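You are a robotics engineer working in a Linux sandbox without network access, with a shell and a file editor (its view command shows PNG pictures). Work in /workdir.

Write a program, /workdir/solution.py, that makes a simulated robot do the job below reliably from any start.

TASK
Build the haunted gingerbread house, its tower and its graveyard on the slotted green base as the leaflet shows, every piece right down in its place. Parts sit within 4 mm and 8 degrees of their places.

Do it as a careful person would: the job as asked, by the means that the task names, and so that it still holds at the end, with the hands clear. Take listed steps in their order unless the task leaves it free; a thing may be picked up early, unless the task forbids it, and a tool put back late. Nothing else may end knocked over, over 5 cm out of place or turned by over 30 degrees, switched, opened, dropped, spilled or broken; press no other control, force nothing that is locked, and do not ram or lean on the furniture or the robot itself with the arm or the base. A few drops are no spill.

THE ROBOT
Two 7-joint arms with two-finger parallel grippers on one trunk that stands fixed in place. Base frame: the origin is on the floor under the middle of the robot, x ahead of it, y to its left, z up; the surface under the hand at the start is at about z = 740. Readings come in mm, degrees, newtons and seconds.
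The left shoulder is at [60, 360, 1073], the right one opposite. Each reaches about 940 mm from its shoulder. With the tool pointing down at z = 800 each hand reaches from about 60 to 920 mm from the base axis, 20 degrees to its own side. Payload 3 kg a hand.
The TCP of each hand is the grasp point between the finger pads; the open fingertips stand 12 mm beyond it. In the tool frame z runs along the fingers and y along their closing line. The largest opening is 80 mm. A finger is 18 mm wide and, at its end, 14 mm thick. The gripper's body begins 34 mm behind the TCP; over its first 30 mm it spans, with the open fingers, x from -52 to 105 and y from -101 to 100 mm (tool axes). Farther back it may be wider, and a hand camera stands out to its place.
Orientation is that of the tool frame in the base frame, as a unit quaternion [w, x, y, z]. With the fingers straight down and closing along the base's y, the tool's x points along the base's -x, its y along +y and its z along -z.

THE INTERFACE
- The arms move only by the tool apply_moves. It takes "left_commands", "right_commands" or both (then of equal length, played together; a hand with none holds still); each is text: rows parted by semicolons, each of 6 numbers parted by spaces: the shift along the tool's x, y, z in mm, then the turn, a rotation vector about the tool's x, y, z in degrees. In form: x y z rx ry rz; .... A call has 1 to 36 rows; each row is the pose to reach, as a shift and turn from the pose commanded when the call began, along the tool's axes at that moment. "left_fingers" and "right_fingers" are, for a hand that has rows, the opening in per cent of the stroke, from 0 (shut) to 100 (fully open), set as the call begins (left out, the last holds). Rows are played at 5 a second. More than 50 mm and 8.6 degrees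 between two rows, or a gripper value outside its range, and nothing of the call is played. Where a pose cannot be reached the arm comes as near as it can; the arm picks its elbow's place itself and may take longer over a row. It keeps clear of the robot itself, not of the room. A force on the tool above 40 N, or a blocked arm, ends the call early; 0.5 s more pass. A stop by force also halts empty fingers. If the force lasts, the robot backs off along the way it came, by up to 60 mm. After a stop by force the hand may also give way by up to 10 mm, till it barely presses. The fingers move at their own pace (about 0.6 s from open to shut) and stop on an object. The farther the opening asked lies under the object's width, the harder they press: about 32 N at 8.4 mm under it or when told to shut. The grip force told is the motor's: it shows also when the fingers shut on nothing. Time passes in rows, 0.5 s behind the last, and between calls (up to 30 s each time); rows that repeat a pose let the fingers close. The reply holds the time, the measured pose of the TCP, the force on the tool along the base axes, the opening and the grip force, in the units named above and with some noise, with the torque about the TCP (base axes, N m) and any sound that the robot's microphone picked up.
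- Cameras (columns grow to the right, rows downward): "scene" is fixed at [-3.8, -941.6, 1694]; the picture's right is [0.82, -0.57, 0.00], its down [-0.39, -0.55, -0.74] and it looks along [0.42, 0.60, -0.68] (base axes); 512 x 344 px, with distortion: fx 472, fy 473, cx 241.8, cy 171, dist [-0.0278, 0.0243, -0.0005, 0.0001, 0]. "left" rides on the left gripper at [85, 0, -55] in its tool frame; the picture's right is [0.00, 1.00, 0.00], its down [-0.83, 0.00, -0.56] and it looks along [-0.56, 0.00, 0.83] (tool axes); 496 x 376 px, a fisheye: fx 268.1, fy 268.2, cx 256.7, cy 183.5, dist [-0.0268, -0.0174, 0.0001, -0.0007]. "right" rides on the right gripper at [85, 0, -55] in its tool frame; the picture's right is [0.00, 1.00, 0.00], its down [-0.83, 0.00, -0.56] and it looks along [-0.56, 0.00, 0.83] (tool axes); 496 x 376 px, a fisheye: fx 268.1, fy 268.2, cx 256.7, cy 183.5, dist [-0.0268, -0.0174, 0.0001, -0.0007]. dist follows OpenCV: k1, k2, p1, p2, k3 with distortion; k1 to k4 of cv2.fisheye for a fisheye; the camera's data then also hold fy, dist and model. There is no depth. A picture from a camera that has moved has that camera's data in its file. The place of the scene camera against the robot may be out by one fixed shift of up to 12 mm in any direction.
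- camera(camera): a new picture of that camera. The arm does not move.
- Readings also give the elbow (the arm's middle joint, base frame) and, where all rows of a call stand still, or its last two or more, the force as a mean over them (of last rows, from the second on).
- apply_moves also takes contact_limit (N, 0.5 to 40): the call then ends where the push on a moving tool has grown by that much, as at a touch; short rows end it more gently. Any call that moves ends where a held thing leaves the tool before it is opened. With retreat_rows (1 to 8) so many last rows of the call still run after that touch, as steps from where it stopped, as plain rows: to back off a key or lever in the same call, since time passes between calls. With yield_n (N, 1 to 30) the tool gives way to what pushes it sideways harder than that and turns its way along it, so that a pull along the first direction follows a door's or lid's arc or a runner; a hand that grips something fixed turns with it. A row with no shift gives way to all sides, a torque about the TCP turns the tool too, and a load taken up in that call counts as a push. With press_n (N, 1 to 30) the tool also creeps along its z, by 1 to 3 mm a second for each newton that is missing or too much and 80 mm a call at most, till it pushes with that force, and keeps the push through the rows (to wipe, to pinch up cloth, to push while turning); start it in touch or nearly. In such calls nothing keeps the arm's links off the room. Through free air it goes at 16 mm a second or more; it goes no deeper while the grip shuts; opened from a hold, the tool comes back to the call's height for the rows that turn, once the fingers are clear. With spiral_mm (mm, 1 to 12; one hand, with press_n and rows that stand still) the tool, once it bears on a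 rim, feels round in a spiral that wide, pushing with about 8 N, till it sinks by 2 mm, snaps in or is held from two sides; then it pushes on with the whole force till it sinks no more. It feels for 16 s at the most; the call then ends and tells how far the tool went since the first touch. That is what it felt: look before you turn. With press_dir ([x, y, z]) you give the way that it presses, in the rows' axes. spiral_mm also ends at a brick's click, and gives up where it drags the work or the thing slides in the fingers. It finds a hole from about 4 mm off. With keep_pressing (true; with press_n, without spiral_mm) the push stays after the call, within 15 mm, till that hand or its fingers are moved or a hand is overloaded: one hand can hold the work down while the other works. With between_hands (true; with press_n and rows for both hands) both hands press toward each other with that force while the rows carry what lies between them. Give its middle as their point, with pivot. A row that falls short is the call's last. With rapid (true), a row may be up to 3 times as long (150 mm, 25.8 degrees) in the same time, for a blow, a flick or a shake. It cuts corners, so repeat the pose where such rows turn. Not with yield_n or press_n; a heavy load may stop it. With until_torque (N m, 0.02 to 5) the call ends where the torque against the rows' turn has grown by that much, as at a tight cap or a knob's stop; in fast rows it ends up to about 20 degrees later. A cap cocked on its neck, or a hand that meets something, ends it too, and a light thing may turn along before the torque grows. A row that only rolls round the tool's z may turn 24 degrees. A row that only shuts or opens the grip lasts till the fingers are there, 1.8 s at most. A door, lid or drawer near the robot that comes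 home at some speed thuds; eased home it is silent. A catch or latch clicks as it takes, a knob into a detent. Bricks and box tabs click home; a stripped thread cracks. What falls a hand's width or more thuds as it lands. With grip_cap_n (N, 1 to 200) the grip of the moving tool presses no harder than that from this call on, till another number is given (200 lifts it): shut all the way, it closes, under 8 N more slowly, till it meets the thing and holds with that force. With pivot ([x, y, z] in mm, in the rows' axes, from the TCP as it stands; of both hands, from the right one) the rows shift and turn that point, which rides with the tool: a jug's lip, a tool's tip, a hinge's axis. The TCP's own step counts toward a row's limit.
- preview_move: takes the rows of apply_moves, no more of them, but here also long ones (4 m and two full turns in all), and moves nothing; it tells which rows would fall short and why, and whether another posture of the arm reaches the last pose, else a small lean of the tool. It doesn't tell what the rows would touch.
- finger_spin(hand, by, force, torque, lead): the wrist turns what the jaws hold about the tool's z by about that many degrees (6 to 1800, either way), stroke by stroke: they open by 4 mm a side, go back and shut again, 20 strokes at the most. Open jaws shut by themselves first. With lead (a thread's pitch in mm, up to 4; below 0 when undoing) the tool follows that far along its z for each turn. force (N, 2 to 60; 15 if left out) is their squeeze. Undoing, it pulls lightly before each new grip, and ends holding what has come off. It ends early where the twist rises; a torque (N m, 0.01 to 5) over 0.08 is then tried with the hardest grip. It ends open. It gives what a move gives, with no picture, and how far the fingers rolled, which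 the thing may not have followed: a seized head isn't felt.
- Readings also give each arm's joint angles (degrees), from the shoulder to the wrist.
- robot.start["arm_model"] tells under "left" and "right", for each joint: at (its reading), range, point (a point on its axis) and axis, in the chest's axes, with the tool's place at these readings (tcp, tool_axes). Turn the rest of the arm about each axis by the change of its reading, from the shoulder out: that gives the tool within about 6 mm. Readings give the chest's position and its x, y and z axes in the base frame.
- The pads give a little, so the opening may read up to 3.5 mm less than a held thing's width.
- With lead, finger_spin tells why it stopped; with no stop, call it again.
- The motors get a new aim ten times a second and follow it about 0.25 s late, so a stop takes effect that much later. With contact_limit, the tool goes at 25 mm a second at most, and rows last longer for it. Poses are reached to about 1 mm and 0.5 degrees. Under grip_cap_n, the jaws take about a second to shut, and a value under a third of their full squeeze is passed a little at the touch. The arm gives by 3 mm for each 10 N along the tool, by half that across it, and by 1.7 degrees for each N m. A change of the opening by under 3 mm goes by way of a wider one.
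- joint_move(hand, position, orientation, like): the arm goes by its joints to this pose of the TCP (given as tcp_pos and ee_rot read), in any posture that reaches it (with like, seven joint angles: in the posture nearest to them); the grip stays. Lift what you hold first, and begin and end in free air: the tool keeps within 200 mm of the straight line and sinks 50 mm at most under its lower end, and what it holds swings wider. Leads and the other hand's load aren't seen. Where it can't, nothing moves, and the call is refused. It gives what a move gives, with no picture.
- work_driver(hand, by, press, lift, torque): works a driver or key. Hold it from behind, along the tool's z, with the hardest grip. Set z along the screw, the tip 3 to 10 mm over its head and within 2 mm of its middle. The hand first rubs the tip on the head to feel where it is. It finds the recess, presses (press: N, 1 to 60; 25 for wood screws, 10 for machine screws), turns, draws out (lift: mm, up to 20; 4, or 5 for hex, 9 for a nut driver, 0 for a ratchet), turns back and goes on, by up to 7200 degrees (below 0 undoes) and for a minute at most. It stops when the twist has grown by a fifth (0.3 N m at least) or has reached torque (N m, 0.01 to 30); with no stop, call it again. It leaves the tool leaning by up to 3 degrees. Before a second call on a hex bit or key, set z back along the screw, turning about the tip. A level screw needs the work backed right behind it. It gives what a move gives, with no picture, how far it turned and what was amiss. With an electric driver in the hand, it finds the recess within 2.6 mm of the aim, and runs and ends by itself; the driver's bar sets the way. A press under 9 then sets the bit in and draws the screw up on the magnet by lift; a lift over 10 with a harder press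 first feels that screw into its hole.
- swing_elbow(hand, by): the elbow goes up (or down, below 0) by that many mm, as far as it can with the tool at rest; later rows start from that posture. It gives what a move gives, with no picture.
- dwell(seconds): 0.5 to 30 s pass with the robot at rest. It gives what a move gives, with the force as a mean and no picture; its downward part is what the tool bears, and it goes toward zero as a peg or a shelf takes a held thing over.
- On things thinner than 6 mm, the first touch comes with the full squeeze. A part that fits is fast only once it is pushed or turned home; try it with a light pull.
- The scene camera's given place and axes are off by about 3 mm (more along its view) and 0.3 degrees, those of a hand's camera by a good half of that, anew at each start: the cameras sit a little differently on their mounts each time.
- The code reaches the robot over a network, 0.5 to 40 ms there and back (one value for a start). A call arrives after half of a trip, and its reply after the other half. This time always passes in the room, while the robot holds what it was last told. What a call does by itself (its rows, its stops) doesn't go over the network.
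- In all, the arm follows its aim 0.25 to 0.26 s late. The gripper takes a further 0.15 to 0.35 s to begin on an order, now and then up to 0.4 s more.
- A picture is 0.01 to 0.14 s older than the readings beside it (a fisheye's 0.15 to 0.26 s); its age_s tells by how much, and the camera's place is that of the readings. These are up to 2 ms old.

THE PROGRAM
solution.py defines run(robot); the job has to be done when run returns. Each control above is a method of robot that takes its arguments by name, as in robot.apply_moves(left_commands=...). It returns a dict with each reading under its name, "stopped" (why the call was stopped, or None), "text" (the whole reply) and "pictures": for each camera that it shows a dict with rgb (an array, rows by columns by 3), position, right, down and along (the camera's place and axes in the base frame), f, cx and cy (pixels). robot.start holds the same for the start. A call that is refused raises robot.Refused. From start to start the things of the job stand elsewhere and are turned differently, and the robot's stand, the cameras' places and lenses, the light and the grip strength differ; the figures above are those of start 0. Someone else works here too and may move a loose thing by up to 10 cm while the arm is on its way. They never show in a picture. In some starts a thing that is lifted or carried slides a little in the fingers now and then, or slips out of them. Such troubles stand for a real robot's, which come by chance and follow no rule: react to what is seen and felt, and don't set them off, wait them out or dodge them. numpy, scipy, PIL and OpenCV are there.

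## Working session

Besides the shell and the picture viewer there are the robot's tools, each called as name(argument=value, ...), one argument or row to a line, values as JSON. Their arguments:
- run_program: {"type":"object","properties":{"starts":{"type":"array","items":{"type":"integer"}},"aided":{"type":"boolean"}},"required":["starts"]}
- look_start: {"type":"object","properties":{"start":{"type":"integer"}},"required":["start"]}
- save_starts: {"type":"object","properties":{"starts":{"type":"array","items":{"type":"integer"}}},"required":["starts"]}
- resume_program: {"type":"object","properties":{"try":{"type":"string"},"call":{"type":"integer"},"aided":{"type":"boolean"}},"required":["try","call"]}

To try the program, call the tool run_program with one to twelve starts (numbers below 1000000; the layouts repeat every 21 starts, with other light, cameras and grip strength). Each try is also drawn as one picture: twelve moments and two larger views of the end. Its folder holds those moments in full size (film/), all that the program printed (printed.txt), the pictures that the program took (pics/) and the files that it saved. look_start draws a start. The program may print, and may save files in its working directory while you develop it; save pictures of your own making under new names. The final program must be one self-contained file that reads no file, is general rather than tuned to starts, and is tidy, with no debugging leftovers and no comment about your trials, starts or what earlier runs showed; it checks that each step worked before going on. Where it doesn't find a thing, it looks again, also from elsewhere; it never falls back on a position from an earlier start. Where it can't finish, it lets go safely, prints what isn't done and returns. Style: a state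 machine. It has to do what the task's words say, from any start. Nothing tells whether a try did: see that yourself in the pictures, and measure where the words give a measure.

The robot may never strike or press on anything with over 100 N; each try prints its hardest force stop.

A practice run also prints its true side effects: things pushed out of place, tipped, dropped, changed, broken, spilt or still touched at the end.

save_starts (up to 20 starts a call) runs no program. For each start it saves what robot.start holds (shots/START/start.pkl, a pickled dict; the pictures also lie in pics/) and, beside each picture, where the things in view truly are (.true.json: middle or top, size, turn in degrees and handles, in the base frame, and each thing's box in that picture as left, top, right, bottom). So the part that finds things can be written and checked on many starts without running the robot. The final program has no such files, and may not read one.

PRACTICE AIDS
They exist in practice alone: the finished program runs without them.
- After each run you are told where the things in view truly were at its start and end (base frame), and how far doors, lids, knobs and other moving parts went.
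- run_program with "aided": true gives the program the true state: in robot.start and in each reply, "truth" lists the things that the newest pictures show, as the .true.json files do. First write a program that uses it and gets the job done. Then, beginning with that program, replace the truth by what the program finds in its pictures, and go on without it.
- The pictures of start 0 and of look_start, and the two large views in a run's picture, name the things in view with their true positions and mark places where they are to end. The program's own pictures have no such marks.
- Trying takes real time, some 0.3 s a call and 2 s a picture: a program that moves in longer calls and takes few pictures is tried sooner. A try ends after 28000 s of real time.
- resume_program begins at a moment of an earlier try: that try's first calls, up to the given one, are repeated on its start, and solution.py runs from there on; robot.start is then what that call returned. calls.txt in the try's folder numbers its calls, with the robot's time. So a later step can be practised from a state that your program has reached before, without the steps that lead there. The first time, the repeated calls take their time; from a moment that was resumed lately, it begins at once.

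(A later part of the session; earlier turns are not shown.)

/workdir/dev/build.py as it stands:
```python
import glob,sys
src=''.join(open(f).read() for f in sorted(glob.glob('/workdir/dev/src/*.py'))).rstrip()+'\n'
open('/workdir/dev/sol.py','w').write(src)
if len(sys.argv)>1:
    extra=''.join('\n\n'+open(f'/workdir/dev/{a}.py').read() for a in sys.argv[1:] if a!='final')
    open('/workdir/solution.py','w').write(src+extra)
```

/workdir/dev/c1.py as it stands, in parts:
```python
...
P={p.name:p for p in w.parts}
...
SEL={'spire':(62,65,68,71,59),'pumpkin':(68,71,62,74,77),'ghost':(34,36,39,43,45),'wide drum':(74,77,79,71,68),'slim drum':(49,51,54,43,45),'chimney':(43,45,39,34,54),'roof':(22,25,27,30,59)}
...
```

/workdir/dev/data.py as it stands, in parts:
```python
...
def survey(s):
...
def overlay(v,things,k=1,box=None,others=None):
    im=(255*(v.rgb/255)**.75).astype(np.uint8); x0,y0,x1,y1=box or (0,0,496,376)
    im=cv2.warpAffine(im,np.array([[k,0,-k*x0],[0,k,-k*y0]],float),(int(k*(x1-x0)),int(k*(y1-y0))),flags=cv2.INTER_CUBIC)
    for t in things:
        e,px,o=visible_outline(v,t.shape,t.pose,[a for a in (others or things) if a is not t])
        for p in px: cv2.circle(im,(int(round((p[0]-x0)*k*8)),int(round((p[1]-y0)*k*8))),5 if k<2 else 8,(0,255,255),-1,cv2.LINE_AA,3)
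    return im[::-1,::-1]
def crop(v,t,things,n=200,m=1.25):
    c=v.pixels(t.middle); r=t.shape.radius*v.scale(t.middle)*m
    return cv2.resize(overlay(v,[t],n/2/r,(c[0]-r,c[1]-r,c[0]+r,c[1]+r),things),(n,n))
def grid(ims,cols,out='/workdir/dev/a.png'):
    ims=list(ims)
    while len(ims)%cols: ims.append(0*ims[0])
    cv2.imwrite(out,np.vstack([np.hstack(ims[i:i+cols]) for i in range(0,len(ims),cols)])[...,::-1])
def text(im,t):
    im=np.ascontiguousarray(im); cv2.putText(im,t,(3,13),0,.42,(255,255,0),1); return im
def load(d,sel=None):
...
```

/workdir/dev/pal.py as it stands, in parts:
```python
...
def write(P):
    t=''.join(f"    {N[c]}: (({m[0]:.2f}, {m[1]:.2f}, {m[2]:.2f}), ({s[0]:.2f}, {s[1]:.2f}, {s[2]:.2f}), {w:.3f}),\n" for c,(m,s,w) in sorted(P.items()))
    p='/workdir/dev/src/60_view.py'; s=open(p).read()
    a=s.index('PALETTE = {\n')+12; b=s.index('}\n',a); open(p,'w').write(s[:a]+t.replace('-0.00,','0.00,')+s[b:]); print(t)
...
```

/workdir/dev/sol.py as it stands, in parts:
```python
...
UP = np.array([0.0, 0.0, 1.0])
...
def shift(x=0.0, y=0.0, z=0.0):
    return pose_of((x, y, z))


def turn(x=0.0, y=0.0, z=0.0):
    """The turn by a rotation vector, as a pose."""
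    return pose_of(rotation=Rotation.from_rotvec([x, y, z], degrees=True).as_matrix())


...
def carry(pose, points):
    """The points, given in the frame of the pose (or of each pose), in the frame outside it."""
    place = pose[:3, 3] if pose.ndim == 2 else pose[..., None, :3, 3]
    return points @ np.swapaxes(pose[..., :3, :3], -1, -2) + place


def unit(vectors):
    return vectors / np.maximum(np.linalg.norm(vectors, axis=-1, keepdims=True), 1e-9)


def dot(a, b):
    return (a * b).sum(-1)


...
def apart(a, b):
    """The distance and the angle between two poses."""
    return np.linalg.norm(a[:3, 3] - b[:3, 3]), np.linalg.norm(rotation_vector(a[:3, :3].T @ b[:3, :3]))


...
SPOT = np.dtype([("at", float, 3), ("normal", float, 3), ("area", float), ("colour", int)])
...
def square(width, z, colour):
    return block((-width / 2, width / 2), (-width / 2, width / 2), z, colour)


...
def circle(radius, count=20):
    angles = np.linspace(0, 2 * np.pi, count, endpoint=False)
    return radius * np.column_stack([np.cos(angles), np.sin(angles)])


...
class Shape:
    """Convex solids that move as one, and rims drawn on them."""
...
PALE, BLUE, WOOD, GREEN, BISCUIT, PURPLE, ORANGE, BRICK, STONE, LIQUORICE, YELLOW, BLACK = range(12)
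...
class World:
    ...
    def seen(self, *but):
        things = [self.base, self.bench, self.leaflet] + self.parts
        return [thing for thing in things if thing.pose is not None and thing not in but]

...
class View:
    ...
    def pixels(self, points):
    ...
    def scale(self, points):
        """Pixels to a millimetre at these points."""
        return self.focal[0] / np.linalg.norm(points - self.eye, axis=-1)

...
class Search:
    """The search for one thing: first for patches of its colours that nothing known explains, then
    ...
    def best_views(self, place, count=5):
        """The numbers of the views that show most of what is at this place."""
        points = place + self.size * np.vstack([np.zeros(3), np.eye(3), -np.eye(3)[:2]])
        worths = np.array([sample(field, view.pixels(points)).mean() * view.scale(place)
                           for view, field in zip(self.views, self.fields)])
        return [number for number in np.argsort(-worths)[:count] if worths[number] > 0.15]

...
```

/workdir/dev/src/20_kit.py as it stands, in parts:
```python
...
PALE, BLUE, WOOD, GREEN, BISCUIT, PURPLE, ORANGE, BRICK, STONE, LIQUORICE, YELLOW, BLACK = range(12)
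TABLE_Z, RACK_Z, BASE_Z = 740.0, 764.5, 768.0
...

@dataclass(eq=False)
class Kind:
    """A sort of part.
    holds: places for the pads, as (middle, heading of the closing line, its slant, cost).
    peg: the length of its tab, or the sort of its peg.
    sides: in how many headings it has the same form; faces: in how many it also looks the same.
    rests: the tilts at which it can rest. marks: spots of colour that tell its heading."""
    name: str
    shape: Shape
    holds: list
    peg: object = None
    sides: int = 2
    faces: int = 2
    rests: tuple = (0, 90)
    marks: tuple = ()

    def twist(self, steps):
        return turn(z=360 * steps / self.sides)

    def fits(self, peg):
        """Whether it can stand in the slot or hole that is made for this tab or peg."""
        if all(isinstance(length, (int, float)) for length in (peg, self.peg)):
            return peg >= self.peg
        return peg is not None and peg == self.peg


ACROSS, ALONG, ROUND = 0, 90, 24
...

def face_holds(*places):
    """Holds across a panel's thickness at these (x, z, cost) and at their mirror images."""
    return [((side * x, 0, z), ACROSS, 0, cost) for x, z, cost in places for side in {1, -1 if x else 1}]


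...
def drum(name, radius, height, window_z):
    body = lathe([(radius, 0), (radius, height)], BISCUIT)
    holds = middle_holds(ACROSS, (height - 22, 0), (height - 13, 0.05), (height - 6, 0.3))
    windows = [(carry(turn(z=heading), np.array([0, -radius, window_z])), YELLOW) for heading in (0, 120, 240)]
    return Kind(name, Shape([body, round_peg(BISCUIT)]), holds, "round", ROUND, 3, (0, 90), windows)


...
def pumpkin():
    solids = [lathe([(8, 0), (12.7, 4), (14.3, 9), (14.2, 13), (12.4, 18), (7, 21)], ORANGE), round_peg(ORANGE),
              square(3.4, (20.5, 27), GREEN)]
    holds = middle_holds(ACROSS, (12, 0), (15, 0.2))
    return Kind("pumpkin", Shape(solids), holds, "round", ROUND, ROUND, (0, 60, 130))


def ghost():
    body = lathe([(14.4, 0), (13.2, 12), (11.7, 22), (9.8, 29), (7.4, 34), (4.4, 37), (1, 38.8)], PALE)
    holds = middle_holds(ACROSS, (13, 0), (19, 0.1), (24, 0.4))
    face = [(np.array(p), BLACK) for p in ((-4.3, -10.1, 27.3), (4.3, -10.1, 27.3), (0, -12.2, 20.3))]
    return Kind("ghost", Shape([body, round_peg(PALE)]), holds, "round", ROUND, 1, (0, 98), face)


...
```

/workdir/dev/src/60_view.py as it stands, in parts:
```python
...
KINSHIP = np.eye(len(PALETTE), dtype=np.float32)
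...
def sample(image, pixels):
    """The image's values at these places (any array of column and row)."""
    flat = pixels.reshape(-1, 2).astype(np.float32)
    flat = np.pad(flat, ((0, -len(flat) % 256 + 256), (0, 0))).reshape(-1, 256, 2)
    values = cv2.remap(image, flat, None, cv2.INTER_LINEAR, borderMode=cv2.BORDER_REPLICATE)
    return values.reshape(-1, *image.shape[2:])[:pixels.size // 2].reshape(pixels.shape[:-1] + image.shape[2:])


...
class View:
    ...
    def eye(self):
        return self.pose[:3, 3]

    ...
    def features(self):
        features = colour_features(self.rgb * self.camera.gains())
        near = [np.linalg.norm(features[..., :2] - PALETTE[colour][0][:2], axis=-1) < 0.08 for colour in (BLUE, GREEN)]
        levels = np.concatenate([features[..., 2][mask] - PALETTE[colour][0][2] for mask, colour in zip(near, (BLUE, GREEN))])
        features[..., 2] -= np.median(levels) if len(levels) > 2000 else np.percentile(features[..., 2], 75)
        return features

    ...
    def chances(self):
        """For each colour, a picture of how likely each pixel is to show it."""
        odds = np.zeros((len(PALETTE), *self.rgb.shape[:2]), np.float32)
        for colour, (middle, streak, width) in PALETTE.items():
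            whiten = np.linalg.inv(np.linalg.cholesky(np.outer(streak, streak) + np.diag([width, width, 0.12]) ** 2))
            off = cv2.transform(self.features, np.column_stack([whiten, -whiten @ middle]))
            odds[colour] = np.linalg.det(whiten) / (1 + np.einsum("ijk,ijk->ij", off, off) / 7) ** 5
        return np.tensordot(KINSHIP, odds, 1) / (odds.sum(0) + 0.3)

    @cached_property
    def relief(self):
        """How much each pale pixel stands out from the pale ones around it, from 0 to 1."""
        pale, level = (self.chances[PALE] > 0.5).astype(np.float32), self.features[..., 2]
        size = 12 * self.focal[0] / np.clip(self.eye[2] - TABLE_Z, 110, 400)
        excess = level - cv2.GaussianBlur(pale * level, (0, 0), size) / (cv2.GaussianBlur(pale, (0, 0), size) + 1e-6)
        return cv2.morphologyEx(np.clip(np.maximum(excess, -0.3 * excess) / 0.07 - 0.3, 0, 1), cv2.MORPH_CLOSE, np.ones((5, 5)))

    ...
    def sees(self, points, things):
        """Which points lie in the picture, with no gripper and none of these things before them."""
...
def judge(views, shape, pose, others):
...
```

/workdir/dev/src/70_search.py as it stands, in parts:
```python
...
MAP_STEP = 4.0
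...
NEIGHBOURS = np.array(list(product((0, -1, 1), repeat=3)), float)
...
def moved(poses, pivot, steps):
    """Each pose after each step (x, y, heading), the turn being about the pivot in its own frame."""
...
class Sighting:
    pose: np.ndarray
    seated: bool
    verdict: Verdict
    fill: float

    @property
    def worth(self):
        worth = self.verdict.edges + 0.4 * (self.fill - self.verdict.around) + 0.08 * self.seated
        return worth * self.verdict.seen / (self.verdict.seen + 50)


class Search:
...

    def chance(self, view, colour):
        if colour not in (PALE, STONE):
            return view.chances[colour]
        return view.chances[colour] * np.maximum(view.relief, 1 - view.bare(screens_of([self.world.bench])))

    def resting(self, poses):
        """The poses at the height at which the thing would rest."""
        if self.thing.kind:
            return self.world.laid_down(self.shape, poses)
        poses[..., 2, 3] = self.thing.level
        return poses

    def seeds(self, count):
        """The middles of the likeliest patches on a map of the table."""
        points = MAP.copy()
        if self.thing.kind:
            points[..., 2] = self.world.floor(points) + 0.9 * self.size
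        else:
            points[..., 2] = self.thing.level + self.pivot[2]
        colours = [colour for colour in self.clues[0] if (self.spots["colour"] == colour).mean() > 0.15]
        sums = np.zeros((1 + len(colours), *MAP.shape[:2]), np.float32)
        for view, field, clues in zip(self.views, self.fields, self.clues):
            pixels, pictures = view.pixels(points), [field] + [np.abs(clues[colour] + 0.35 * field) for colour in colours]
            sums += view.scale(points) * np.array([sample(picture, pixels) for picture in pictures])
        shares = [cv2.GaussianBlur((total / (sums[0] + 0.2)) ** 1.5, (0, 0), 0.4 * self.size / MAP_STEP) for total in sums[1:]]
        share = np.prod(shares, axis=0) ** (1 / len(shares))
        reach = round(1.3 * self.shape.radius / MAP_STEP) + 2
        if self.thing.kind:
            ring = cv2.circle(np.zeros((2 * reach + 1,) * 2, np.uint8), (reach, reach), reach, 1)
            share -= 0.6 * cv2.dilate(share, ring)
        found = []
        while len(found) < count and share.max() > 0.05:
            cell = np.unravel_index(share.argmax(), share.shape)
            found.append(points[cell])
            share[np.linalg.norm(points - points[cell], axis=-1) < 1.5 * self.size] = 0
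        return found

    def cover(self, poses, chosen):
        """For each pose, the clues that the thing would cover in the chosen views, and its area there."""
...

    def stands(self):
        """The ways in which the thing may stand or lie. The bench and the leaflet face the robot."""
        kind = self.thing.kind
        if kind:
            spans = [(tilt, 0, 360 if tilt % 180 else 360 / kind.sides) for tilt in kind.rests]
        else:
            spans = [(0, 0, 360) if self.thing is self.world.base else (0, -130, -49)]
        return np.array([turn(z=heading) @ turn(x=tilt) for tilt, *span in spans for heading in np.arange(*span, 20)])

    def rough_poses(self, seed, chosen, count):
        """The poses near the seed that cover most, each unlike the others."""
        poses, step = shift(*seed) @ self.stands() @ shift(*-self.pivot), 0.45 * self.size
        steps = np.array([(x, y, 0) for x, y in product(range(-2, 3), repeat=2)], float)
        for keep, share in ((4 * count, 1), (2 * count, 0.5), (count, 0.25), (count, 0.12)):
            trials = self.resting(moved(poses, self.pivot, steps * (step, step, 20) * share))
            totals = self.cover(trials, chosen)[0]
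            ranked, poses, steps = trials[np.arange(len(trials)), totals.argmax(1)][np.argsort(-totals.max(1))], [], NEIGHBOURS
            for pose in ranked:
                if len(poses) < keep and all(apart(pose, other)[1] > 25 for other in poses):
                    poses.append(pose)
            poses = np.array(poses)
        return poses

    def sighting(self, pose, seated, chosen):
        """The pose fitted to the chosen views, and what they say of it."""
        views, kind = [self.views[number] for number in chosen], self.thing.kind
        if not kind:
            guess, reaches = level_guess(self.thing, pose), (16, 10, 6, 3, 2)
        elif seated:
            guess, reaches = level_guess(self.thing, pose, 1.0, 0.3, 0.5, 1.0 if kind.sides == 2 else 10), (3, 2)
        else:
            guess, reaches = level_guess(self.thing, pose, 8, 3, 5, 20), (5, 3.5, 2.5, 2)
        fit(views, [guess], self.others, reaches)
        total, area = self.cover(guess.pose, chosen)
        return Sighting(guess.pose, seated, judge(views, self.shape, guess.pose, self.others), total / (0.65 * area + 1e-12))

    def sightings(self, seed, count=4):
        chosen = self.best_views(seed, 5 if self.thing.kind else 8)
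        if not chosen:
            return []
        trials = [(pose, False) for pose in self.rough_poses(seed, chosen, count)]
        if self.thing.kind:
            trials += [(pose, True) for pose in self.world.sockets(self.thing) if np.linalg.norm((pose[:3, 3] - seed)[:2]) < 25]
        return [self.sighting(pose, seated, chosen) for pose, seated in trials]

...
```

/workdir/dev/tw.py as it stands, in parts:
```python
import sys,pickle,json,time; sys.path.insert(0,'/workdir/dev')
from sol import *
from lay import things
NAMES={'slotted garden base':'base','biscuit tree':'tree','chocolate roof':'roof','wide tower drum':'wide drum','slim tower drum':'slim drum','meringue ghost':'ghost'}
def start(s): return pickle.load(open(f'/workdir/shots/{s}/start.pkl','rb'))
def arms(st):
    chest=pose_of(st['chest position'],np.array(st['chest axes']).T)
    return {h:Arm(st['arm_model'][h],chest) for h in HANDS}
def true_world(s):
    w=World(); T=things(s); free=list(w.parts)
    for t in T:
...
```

```bash
cd /workdir/dev && export OMP_NUM_THREADS=1 OPENBLAS_NUM_THREADS=1 && cat >> data.py <<'E'
def staged(s):
    V=survey(s); w=World(); M,P=pickle.load(open(f'/tmp/w{s}.pkl','rb'))
    V[0].camera.mount,V[1].camera.mount=M
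    for t,(p,se) in zip([w.base,w.bench,w.leaflet]+w.parts,P): t.pose,t.seated=p,se
    return V,w
def part(w,n): return next(p for p in w.parts if p.name==n)
def raw(v,c,r,n):
    c,r=v.pixels(c),r*v.scale(c); return cv2.resize(overlay(v,[],n/2/r,(c[0]-r,c[1]-r,c[0]+r,c[1]+r)),(n,n))
E
cat > t.py <<'E'
from data import *
ims=[]
for s in range(43,64):
    V,w=staged(s)
    for n in ('pumpkin','ghost'):
        t=part(w,n); b=Search(V,w,t).best_views(t.middle)
        ims+=[text(raw(V[b[0]],t.middle,32,130),str(s)),crop(V[b[min(1,len(b)-1)]],t,w.seen(),130) if n=='ghost' else raw(V[b[min(1,len(b)-1)]],t.middle,32,130)]
grid(ims,12)
E
python3 t.py
```

```text
(no output)
```

View /workdir/dev/a.png

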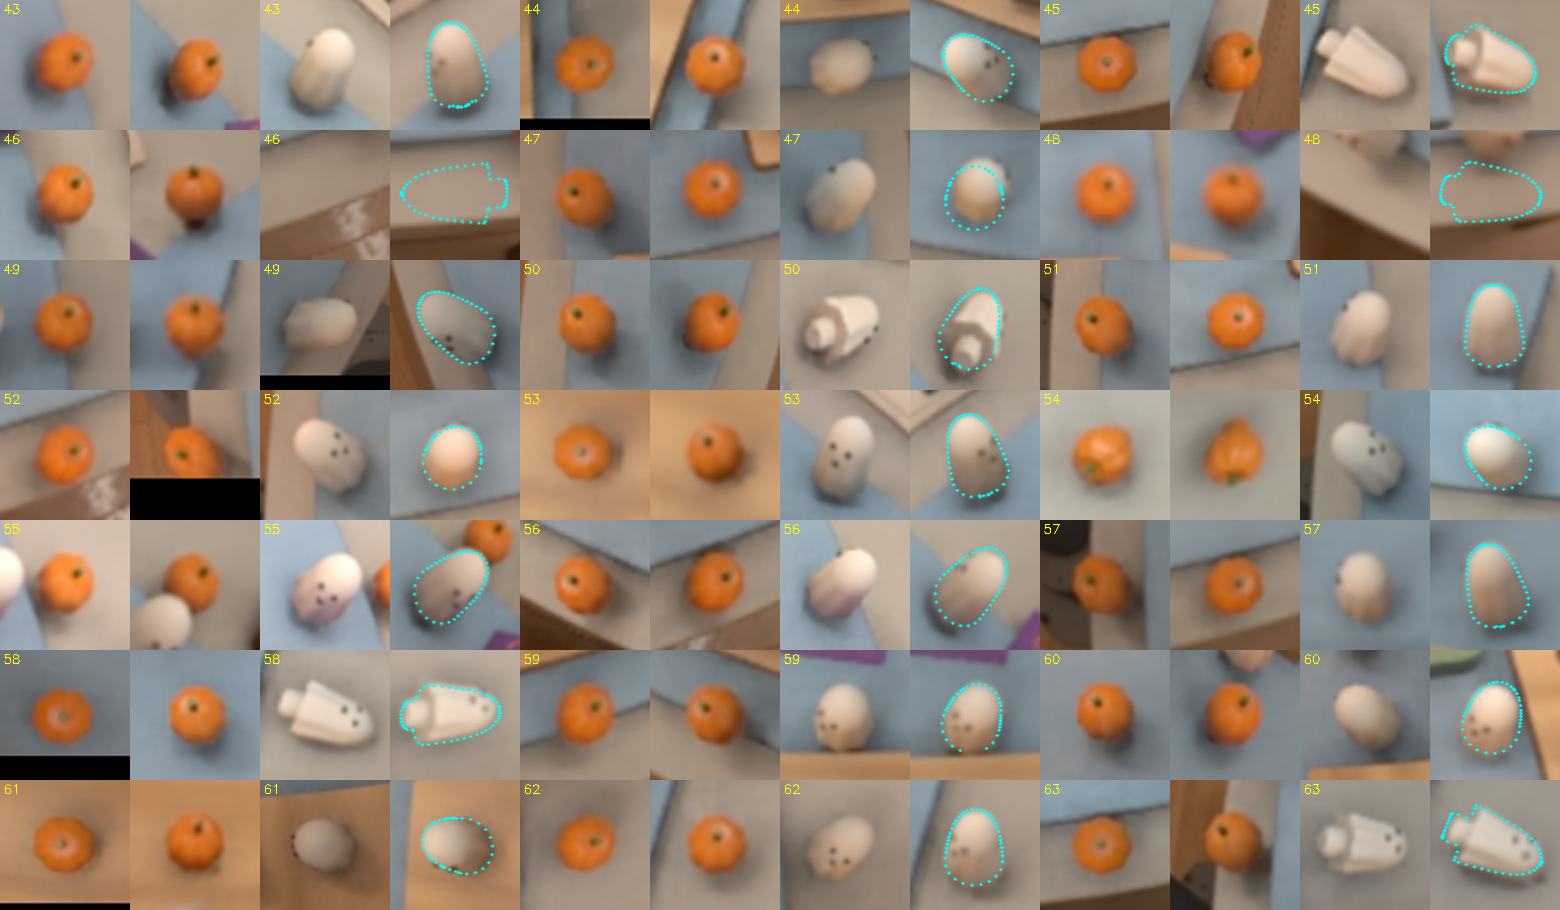

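```bash
cd /workdir && export OMP_NUM_THREADS=1 OPENBLAS_NUM_THREADS=1 && python3 - <<'E'
p='dev/src/20_kit.py'; s=open(p).read()
s=s.replace("square(3.4, (20.5, 27), GREEN)]","square(3.4, (20.5, 27), ORANGE)]")
s=s.replace('''    return Kind("pumpkin", Shape(solids), holds, "round", ROUND, ROUND, (0, 60, 130))''','''    return Kind("pumpkin", Shape(solids), holds, "round", ROUND, ROUND, (0, 58, 145), marks(BLACK, ((0, 0, 23), UP)))''')
s=s.replace('''    windows = [(carry(turn(z=heading), np.array([0, -radius, window_z])), YELLOW) for heading in (0, 120, 240)]
''','''    windows = marks(YELLOW, *(((radius * x, radius * y, window_z), (x, y, 0)) for y, x in -circle(1, 3)))
''')
s=s.replace('''    face = [(np.array(p), BLACK) for p in ((-4.3, -10.1, 27.3), (4.3, -10.1, 27.3), (0, -12.2, 20.3))]
''','''    face = marks(BLACK, ((-4.3, -10.1, 27.3), (-0.4, -0.9, 0.2)), ((4.3, -10.1, 27.3), (0.4, -0.9, 0.2)),
                 ((0, -12.2, 20.3), (0, -1, 0.1)))
''')
s=s.replace('''def face_holds(''','''def marks(colour, *places):
    """Spots of this colour at these (place, normal)."""
    return np.array([(place, normal, 1, colour) for place, normal in places], SPOT)


def face_holds(''')
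s=s.replace("    marks: tuple = ()\n","    marks: np.ndarray = None\n").replace("marks: spots of colour that tell its heading.","marks: spots of colour that tell how it is turned.")
open(p,'w').write(s)
p='dev/src/60_view.py'; s=open(p).read()
a=s.index('        """How much each pale pixel'); b=s.index('    def chance(self')
s=s[:a]+'''        """How much each pixel's brightness stands out from that around it, from 0 to 1."""
        level = np.clip(100 * self.features[..., 2] + 170, 0, 255)
        size = round(65 * self.focal[0] / np.clip(self.eye[2] - TABLE_Z, 110, 400)) | 1
        excess = level - cv2.medianBlur(level.astype(np.uint8), size) - 0.5
        return cv2.morphologyEx(np.clip(np.maximum(excess, -0.5 * excess) / 7 - 0.4, 0, 1), cv2.MORPH_CLOSE, np.ones((5, 5)))

'''+s[b:]
s=s.replace('''        return np.tensordot(KINSHIP, odds, 1) / (odds.sum(0) + 0.3)
''','''        chances = np.tensordot(KINSHIP, odds, 1) / (odds.sum(0) + 0.3)
        dip = cv2.morphologyEx(np.log(self.rgb[..., 0] + 8), cv2.MORPH_BLACKHAT, np.ones((11, 11)))
        chances[BLACK] = dip / (dip + 0.2)
        return chances
''')
s=s.replace('''        """For each colour, a picture of how likely each pixel is to show it."""''','''        """For each colour, a picture of how likely each pixel is to show it; black means a small dark spot."""''')
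s+='''def mark_shares(views, kind, poses, others):
    """For each of these poses of the same form, how much more than half the marks' colour shows at
    the marks that the views would see, and how much of a mark they would see at all."""
    at, normals = carry(poses, kind.marks["at"]), kind.marks["normal"] @ np.swapaxes(poses[..., :3, :3], -1, -2)
    shown, seen = np.zeros((2, len(poses)))
    for view in views:
        weights = np.clip(3 * dot(unit(view.eye - at), normals) - 0.5, 0, 1) * view.scale(at)
        weights *= view.sees(at.reshape(-1, 3), others).reshape(weights.shape)
        shown += dot(weights, sample(view.chances[kind.marks["colour"][0]], view.pixels(at)) - 0.25)
        seen += weights.sum(1)
    return shown, seen


'''
open(p,'w').write(s)
p='dev/src/70_search.py'; s=open(p).read()
s=s.replace("    fill: float\n","    fill: float\n    marked: float = 0.0\n")
s=s.replace("+ 0.08 * self.seated\n","+ 0.5 * self.marked + 0.08 * self.seated\n")
s=s.replace('''        return Sighting(guess.pose, seated, judge(views, self.shape, guess.pose, self.others), total / (0.65 * area + 1e-12))
''','''        pose, marked = turned_by_marks(views, kind, guess.pose, self.others) if kind else (guess.pose, 0.0)
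        return Sighting(pose, seated, judge(views, self.shape, pose, self.others), total / (0.65 * area + 1e-12), marked)
''')
s=s.replace('''@dataclass
class Sighting:''','''def turned_by_marks(views, kind, pose, others):
    """The pose turned about the part's own axis so that its marks lie where the views show them,
    and how well they then show (above zero: they are there)."""
    if kind.marks is None:
        return pose, 0.0
    angles = np.arange(0, 360 / kind.faces, 3) if kind.faces < kind.sides else [0]
    poses = pose @ np.array([turn(z=angle) for angle in angles])
    shown, seen = mark_shares(views, kind, poses, others)
    return poses[shown.argmax()], shown.max() / (seen[shown.argmax()] + 0.5)


@dataclass
class Sighting:''')
open(p,'w').write(s)
E
python3 dev/build.py; cd dev
sed -i "s/w{100\*f.worth:.0f}\"/w{100*f.worth:.0f}{'' if t.kind.marks is None else 'm%.0f'%(100*f.marked)}\"/" s3.py
(python3 s3.py 43 53 a.png > /tmp/o1 2>&1 & python3 s3.py 53 64 b.png > /tmp/o2 2>&1; wait); cat /tmp/o1 /tmp/o2 | cut -d'|' -f1,4,5,7,8
```

```text
43 3+6s L64 | wide 5 t89 w113m56/36 | slim 4 t5 w55m-19/26 | pump  t145 w66m0/12 | ghos  t2 w88m21/50
44 3+7s L57 | wide 3 t0 w84m29/30 | slim 2 t98 w104m40/24 | pump  t141 w100m0/16 | ghos  t98 w57m31/51
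45 3+6s L73 | wide 2 t1 w104m23/54 | slim 5 t91 w103m55/19 | pump  t152 w81m0/11 | ghos  t98 w82m9/50
46 3+7s L63 | wide 2 t0 w72m2/22 | slim 1 t1 w53m-12/13 | pump  t145 w80m0/8 | ghos  t98 w51m0/49
47 3+7s L68 | wide 2 t0 w85m27/18 | slim 2 t1 w80m7/17 | pump  t145 w69m0/17 | ghos  t98 w54m0/46
48 3+7s L59 | wide 1 t1 w87m11/24 | slim 1 t1 w78m15/18 | pump  t145 w73m0/19 | ghos  t98 w54m1/49
49 3+6s L76 | wide 3 t1 w95m3/30 | slim 4 t0 w84m-4/16 | pump  t145 w91m0/20 | ghos  t103 w56m2/50
50 3+6s L70 | wide 1 t1 w96m-15/21 | slim 1 t1 w82m0/18 | pump  t151 w77m0/14 | ghos  t100 w82m25/50
51 3+6s L56 | wide 1 t0 w90m23/24 | slim 1 t1 w72m5/18 | pump  t147 w70m0/8 | ghos  t2 w88m0/52
52 2+6s L51 | wide 4 t1 w85m-10/39 | slim 4 t1 w82m-11/19 | pump  t148 w86m0/12 | ghos  t1 w85m-1/53
53 4+7s L69 | wide 2 t2 w85m11/22 | slim 2 t1 w74m2/14 | pump  t0S w110m32/12 | ghos  t1 w78m4/48
54 3+7s L71 | wide 3 t1 w76m-4/20 | slim 3 t2 w88m22/33 | pump  t57 w97m29/16 | ghos  t3 w105m25/50
55 3+6s L66 | wide 3 t0 w96m-3/35 | slim 3 t91 w86m36/21 | pump  t150 w55m0/7 | ghos  t3 w67m4/55
56 3+6s L71 | wide 2 t0 w84m8/32 | slim 2 t1 w91m-1/18 | pump  t1 w100m40/11 | ghos  t3 w78m17/51
57 4+6s L71 | wide 2 t1 w83m-4/31 | slim 2 t98 w107m48/25 | pump  t154 w84m0/14 | ghos  t2 w103m2/48
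58 3+6s L61 | wide 6 t0 w77m-12/38 | slim 6 t87 w91m50/11 | pump  t151 w74m0/8 | ghos  t98 w60m0/49
59 3+6s L77 | wide 4 t0 w91m-13/32 | slim 3 t1 w83m-8/15 | pump  t150 w82m0/16 | ghos  t1 w101m8/46
60 3+7s L61 | wide 2 t1 w90m8/44 | slim 5 t80 w99m53/23 | pump  t150 w76m0/16 | ghos  t1 w95m-5/44
61 3+6s L72 | wide 2 t89 w108m37/37 | slim 1 t0 w90m4/19 | pump  t0S w117m40/12 | ghos  t0S w101m28/58
62 3+7s L55 | wide 3 t2 w83m-4/32 | slim 2 t2 w70m5/9 | pump  t149 w83m0/7 | ghos  t2 w65m5/47
63 3+7s L78 | wide 1 t0 w95m21/36 | slim 3 t95 w116m43/26 | pump  t159 w90m0/12 | ghos  t100 w76m0/49
```

```bash
cd /workdir && export OMP_NUM_THREADS=1 OPENBLAS_NUM_THREADS=1 && python3 - <<'E'
p='dev/src/70_search.py'; s=open(p).read()
a=s.index('    def stands(self):'); b=s.index('    def sighting(self')
s=s[:a]+'''    def stands(self):
        """The ways in which the thing may stand or lie, by its tilt. The bench and the leaflet face the robot."""
        kind = self.thing.kind
        if kind:
            spans = [(tilt, 0, 360 if tilt % 180 else 360 / kind.sides) for tilt in kind.rests]
        else:
            spans = [(0, 0, 360) if self.thing is self.world.base else (0, -130, -49)]
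        return [np.array([turn(z=heading) @ turn(x=tilt) for heading in np.arange(*span, 20)]) for tilt, *span in spans]

    def rough_poses(self, seed, stands, chosen):
        """The poses near the seed that cover most, each unlike the others."""
        poses, step = shift(*seed) @ stands @ shift(*-self.pivot), 0.45 * self.size
        steps = np.array([(x, y, 0) for x, y in product(range(-2, 3), repeat=2)], float)
        for keep, share in ((6, 1), (4, 0.5), (3, 0.25), (3, 0.12)):
            trials = self.resting(moved(poses, self.pivot, steps * (step, step, 20) * share))
            totals = self.cover(trials, chosen)[0]
            ranked, poses, steps = trials[np.arange(len(trials)), totals.argmax(1)][np.argsort(-totals.max(1))], [], NEIGHBOURS
            for pose in ranked:
                if len(poses) < keep and all(apart(pose, other)[1] > 35 for other in poses):
                    poses.append(pose)
            poses = np.array(poses)
        return poses

'''+s[b:]
s=s.replace("def sightings(self, seed, count=4):","def sightings(self, seed):")
s=s.replace("trials = [(pose, False) for pose in self.rough_poses(seed, chosen, count)]","trials = [(pose, False) for stands in self.stands() for pose in self.rough_poses(seed, stands, chosen)]")
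open(p,'w').write(s)
E
python3 dev/build.py; cd dev; cat > t.py <<'E'
from data import *
ims=[]
for s in (44,46,47,48,49,58):
    V,w=staged(s); t=part(w,'ghost'); t.pose=None
    S=Search(V,w,t); sd=S.seeds(5); k=7; v=V[k]
    c=(np.dstack([S.clues[k][PALE]+.35*S.fields[k]]*3)*255).clip(0,255).astype(np.uint8)
    for i,p in enumerate(sd): cv2.circle(c,tuple(v.pixels(p).round().astype(int)),8+2*i,(255,0,0),1)
    ims+=[overlay(v,[]),c[::-1,::-1]]
grid([cv2.resize(i,None,fx=.8,fy=.8,interpolation=cv2.INTER_AREA) for i in ims],4)
E
python3 t.py && echo done
```

```text
done
```

View /workdir/dev/a.png

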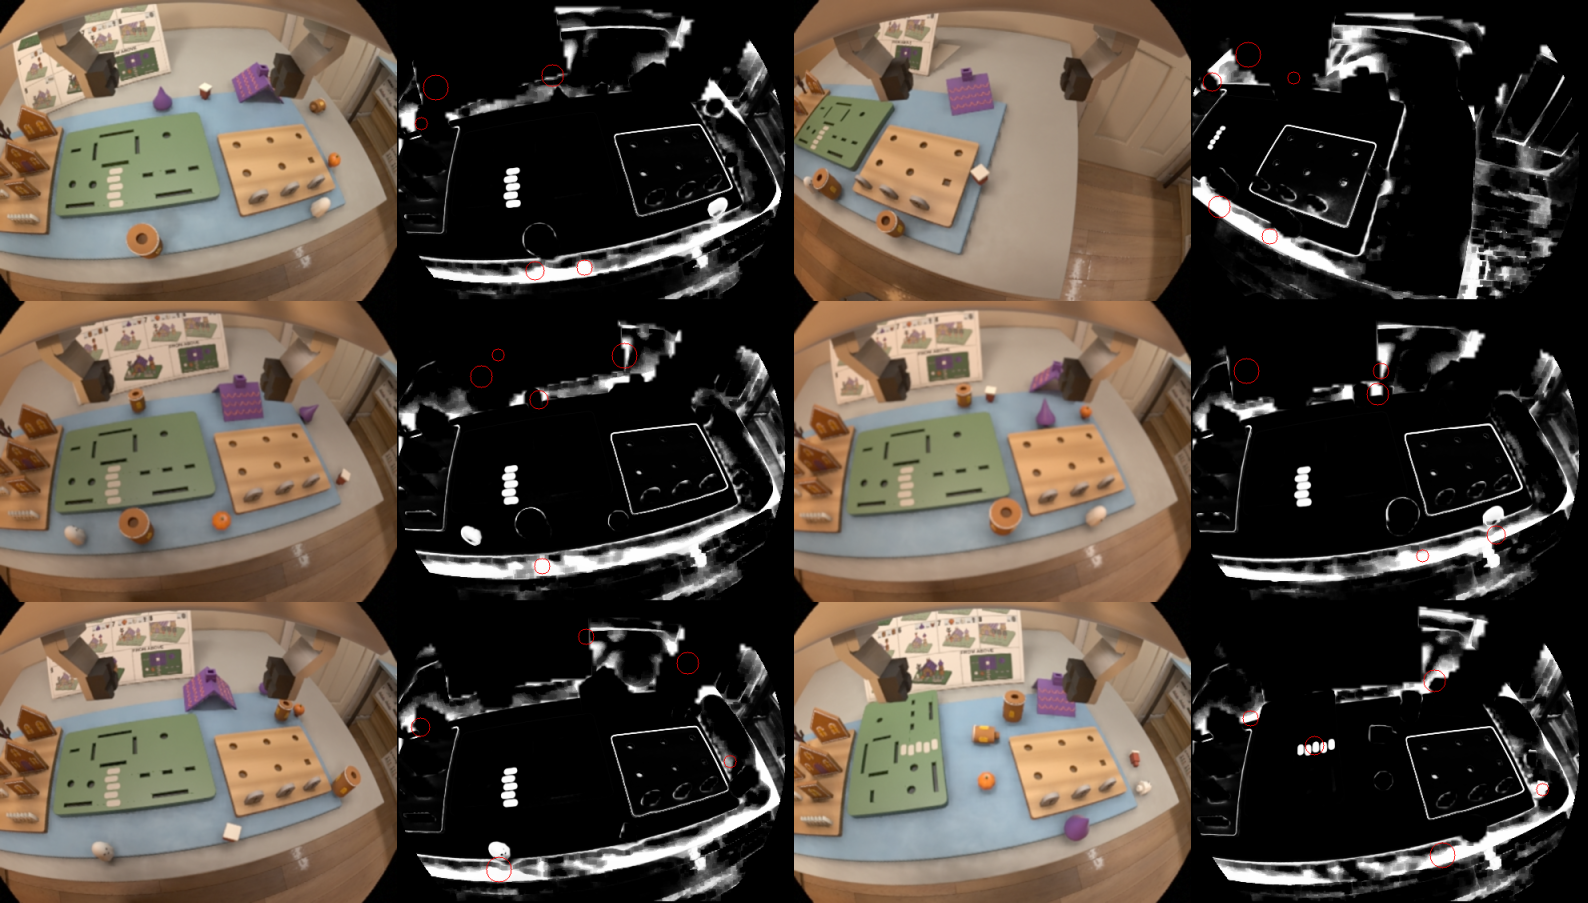

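```bash
cd /workdir && export OMP_NUM_THREADS=1 OPENBLAS_NUM_THREADS=1 && python3 - <<'E'
p='dev/src/60_view.py'; s=open(p).read()
s=s.replace('''        """How much each pixel's brightness stands out from that around it, from 0 to 1."""''','''        """How much each pixel's brightness stands out from that of the pale ones around it, from 0 to 1."""''')
s=s.replace('''        excess = level - cv2.medianBlur(level.astype(np.uint8), size) - 0.5
''','''        neutral = 255 * (np.indices(level.shape).sum(0) % 2)
        excess = level - cv2.medianBlur(np.where(self.chances[PALE] > 0.6, level, neutral).astype(np.uint8), size) - 0.5
''').replace("size = round(65 *","size = round(55 *")
open(p,'w').write(s)
p='dev/src/70_search.py'; s=open(p).read()
a=s.index("        reach = round(1.3 *"); b=s.index("        found = []\n")
s=s[:a]+'''        if self.thing.kind:
            ways = np.rint(circle(1.5 * self.shape.radius / MAP_STEP, 16)[:8]).astype(int)
            share -= 0.8 * np.max([np.minimum(np.roll(share, way, (0, 1)), np.roll(share, -way, (0, 1))) for way in ways], axis=0)
'''+s[b:]
s=s.replace("(sums[0] + 0.2)","(sums[0] + 0.5)")
open(p,'w').write(s)
E
python3 dev/build.py; cd dev
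(python3 s3.py 43 53 a.png > /tmp/o1 2>&1 & python3 s3.py 53 64 b.png > /tmp/o2 2>&1; wait); cat /tmp/o1 /tmp/o2 
```

```text
43 3+8s L64 | roof 1 t3 w98/35 | spir 1 t0 w89/61 | wide 1 t91 w116m57/22 | slim 3 t1 w67m-20/13 | chim 2 t1 w79/35 | pump  t2 w80m34 | ghos  t2 w87m21/55
44 3+8s L58 | roof 1 t1 w100/35 | spir 3 t1 w87/64 | wide 3 t0 w84m29/30 | slim 3 t97 w104m40/24 | chim 1 t2 w60/27 | pump  t1 w120m38/12 | ghos  t3 w97m13/52
45 2+8s L74 | roof 4 t3 w72/26 | spir 3 t2 w102 | wide 2 t1 w103m23/54 | slim 5 t91 w103m55/19 | chim 1 t2 w78/31 | pump  t2 w102m42/11 | ghos  t98 w81m8/58
46 2+8s L63 | roof 2 t7 w88/35 | spir 1 t1 w91/69 | wide 2 t1 w72m2/24 | slim 1 t1 w54m-12/12 | chim 5 t2 w65/22 | pump  t1 w83m29 | ghos  t5 w81m34/60
47 3+8s L68 | roof 2 t3 w84/28 | spir 4 t33 w90/38 | wide 2 t0 w85m27/18 | slim 2 t1 w80m7/9 | chim 2 t5 w67/33 | pump  t2 w81m24/14 | ghos  t1 w72m10/55
48 3+8s L59 | roof 2 t10 w92/-2 | spir 1 t33 w100/74 | wide 1 t1 w86m11/24 | slim 1 t1 w77m15/23 | chim 3 t2 w63/34 | pump  t1 w81m16/19 | ghos  t2 w84m4/64
49 2+9s L76 | roof 1 t2 w98/38 | spir 1 t1 w101/85 | wide 3 t1 w94m2/30 | slim 4 t0 w84m-4/17 | chim 2 t0 w66/19 | pump  t1 w102m30/13 | ghos  t4 w79m3/62
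50 2+8s L70 | roof 1 t7 w103/4 | spir 0 t1 w83/65 | wide 1 t1 w95m-15/21 | slim 1 t1 w82m0/7 | chim 3 t2 w74/31 | pump  t1 w102m44/20 | ghos  t100 w82m25/69
51 2+7s L56 | roof 3 t3 w98/35 | spir 2 t0 w90/56 | wide 1 t0 w90m23/24 | slim 1 t1 w72m5/9 | chim 0 t2 w74/30 | pump  t3 w88m36/10 | ghos  t2 w87m0/51
52 2+8s L51 | roof 3 t4 w92/45 | spir 4 t1 w89 | wide 4 t1 w85m-11/39 | slim 4 t0 w83m-11/16 | chim 2 t4 w71/19 | pump  t3 w105m35/16 | ghos  t1 w84m-2/49
53 3+8s L69 | roof 3 t3 w97/38 | spir 2 t2 w88 | wide 2 t2 w85m12/22 | slim 2 t1 w75m2/13 | chim 3 t1 w77/18 | pump  t0S w112m32/11 | ghos  t1 w77m3/41
54 3+8s L71 | roof 3 t3 w94/44 | spir 3 t114 w91/69 | wide 2 t0 w70m-6/20 | slim 3 t2 w89m23/14 | chim 2 t3 w75/26 | pump  t57 w101m32/19 | ghos  t3 w105m25/55
55 3+8s L66 | roof 4 t2 w95/4 | spir 3 t117 w103/78 | wide 3 t0 w96m-3/35 | slim 3 t91 w86m36/11 | chim 5 t1 w77/29 | pump  t2 w67m31/6 | ghos  t3 w66m5/58
56 3+7s L71 | roof 3 t1 w101/41 | spir 3 t118 w100/79 | wide 2 t0 w84m8/32 | slim 2 t1 w91m-1/27 | chim 2 t4 w80/44 | pump  t1 w100m40/21 | ghos  t4 w79m21/56
57 3+8s L71 | roof 3 t9 w105/3 | spir 2 t1 w105 | wide 2 t1 w82m-4/33 | slim 2 t98 w108m48/21 | chim 2 t2 w80/21 | pump  t0 w108m39/17 | ghos  t2 w102m3/63
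58 3+8s L61 | roof 3 t5 w93/37 | spir 7 t2 w93 | wide 6 t0 w78m-12/53 | slim 6 t87 w91m50/14 | chim 10 t85 w67/32 | pump  t1 w84m33/15 | ghos  t98 w60m0/49
59 3+8s L77 | roof 3 t7 w110/41 | spir 4 t114 w103/81 | wide 4 t0 w92m-13/32 | slim 4 t0 w84m-8/16 | chim 1 t1 w74/30 | pump  t2 w109m36/13 | ghos  t1 w100m7/53
60 2+8s L61 | roof 1 t3 w99/42 | spir 2 t116 w95/75 | wide 2 t1 w90m8/44 | slim 5 t80 w98m53/22 | chim 3 t88 w65/30 | pump  t2 w96m41/16 | ghos  t1 w96m-5/50
61 2+7s L72 | roof 2 t2 w103/37 | spir 2 t2 w93/15 | wide 2 t89 w109m38/37 | slim 1 t0 w90m4/14 | chim 1 t4 w78/35 | pump  t0S w117m40/15 | ghos  t0S w106m29/58
62 3+8s L55 | roof 2 t4 w92/35 | spir 2 t5 w81/75 | wide 3 t1 w83m-4/31 | slim 2 t2 w70m5/12 | chim 1 t3 w74/28 | pump  t1 w92m26/14 | ghos  t2 w65m5/46
63 3+8s L78 | roof 0 t2 w109/45 | spir 1 t2 w102 | wide 1 t0 w95m21/30 | slim 3 t95 w116m43/26 | chim 1 t2 w84/34 | pump  t1 w112m45/14 | ghos  t100 w77m1/61
```

```bash
cd /workdir/dev && export OMP_NUM_THREADS=1 OPENBLAS_NUM_THREADS=1 && cat > t.py <<'E'
import sys; sys.argv[1:]=['wide drum','slim drum','chimney','roof']
exec(open('c1.py').read())
for k,n in enumerate(sys.argv[1:]):
    t=P[n]
    if t.kind.marks is None: continue
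    vs=[next(v for v in V if v.n==j) for j in SEL[n]]; t.pose,m=turned_by_marks(vs,t.kind,t.pose,w.seen(t)); print(m)
    R=20 if k==0 else 16; a=np.radians(np.arange(-90,270,1.2)); z=np.arange(56,-4,-.4)
    nn=np.stack([np.sin(a),-np.cos(a),0*a],1); pts=carry(t.pose,(R*nn[None]+z[:,None,None]*UP).reshape(-1,3)).reshape(len(z),len(a),3)
    best=np.argmax([dot(unit(v.eye-pts),nn@t.pose[:3,:3].T)*v.scale(pts) for v in vs[:3]],0)
    im=np.choose(best[...,None],[sample(v.rgb*1.6,v.pixels(pts)) for v in vs[:3]]).clip(0,255).astype(np.uint8)
    ch=np.choose(best,[sample(v.chances[YELLOW],v.pixels(pts)) for v in vs[:3]])
    for q in t.kind.marks['at']: cv2.circle(im,(int((np.degrees(np.arctan2(q[0],-q[1]))+90)%360/1.2),int((56-q[2])/.4)),2,(0,255,255),-1)
    ims[5*k+4]=cv2.resize(np.vstack([im,np.dstack([255*ch]*3).astype(np.uint8)]),(380,380))
grid([cv2.resize(i,(300,300),interpolation=cv2.INTER_AREA) for i in ims],5)
E
python3 t.py | sed 's/np.float64//g'
```

```text
[array([-0.7,  0.3,  0.3]), array([-0.6,  0.5,  0.6])]
wide drum [474.9 -88.1 761.3] 0.4 Verdict(edges=(0.8826565179735454), inside=(0.7975129597485395), around=(0.036488234653642856), seen=(1561.1717987752418))
slim drum [ 526.7 -512.9  755.5] 90.5 Verdict(edges=(0.8024148305461437), inside=(0.809776738209031), around=(0.011181004971500964), seen=(1709.5415166096402))
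chimney [ 603.  -515.9  750.3] 0.1 Verdict(edges=(0.6512810009117801), inside=(0.8866097224814079), around=(0.010085912854931845), seen=(1569.1738174183108))
roof [ 752.  -343.   751.2] 1.2 Verdict(edges=(0.6642252853174881), inside=(0.8509717095289914), around=(0.003433091249950598), seen=(2711.538275836032))
-0.018324081733537816
0.45921960926811517
```

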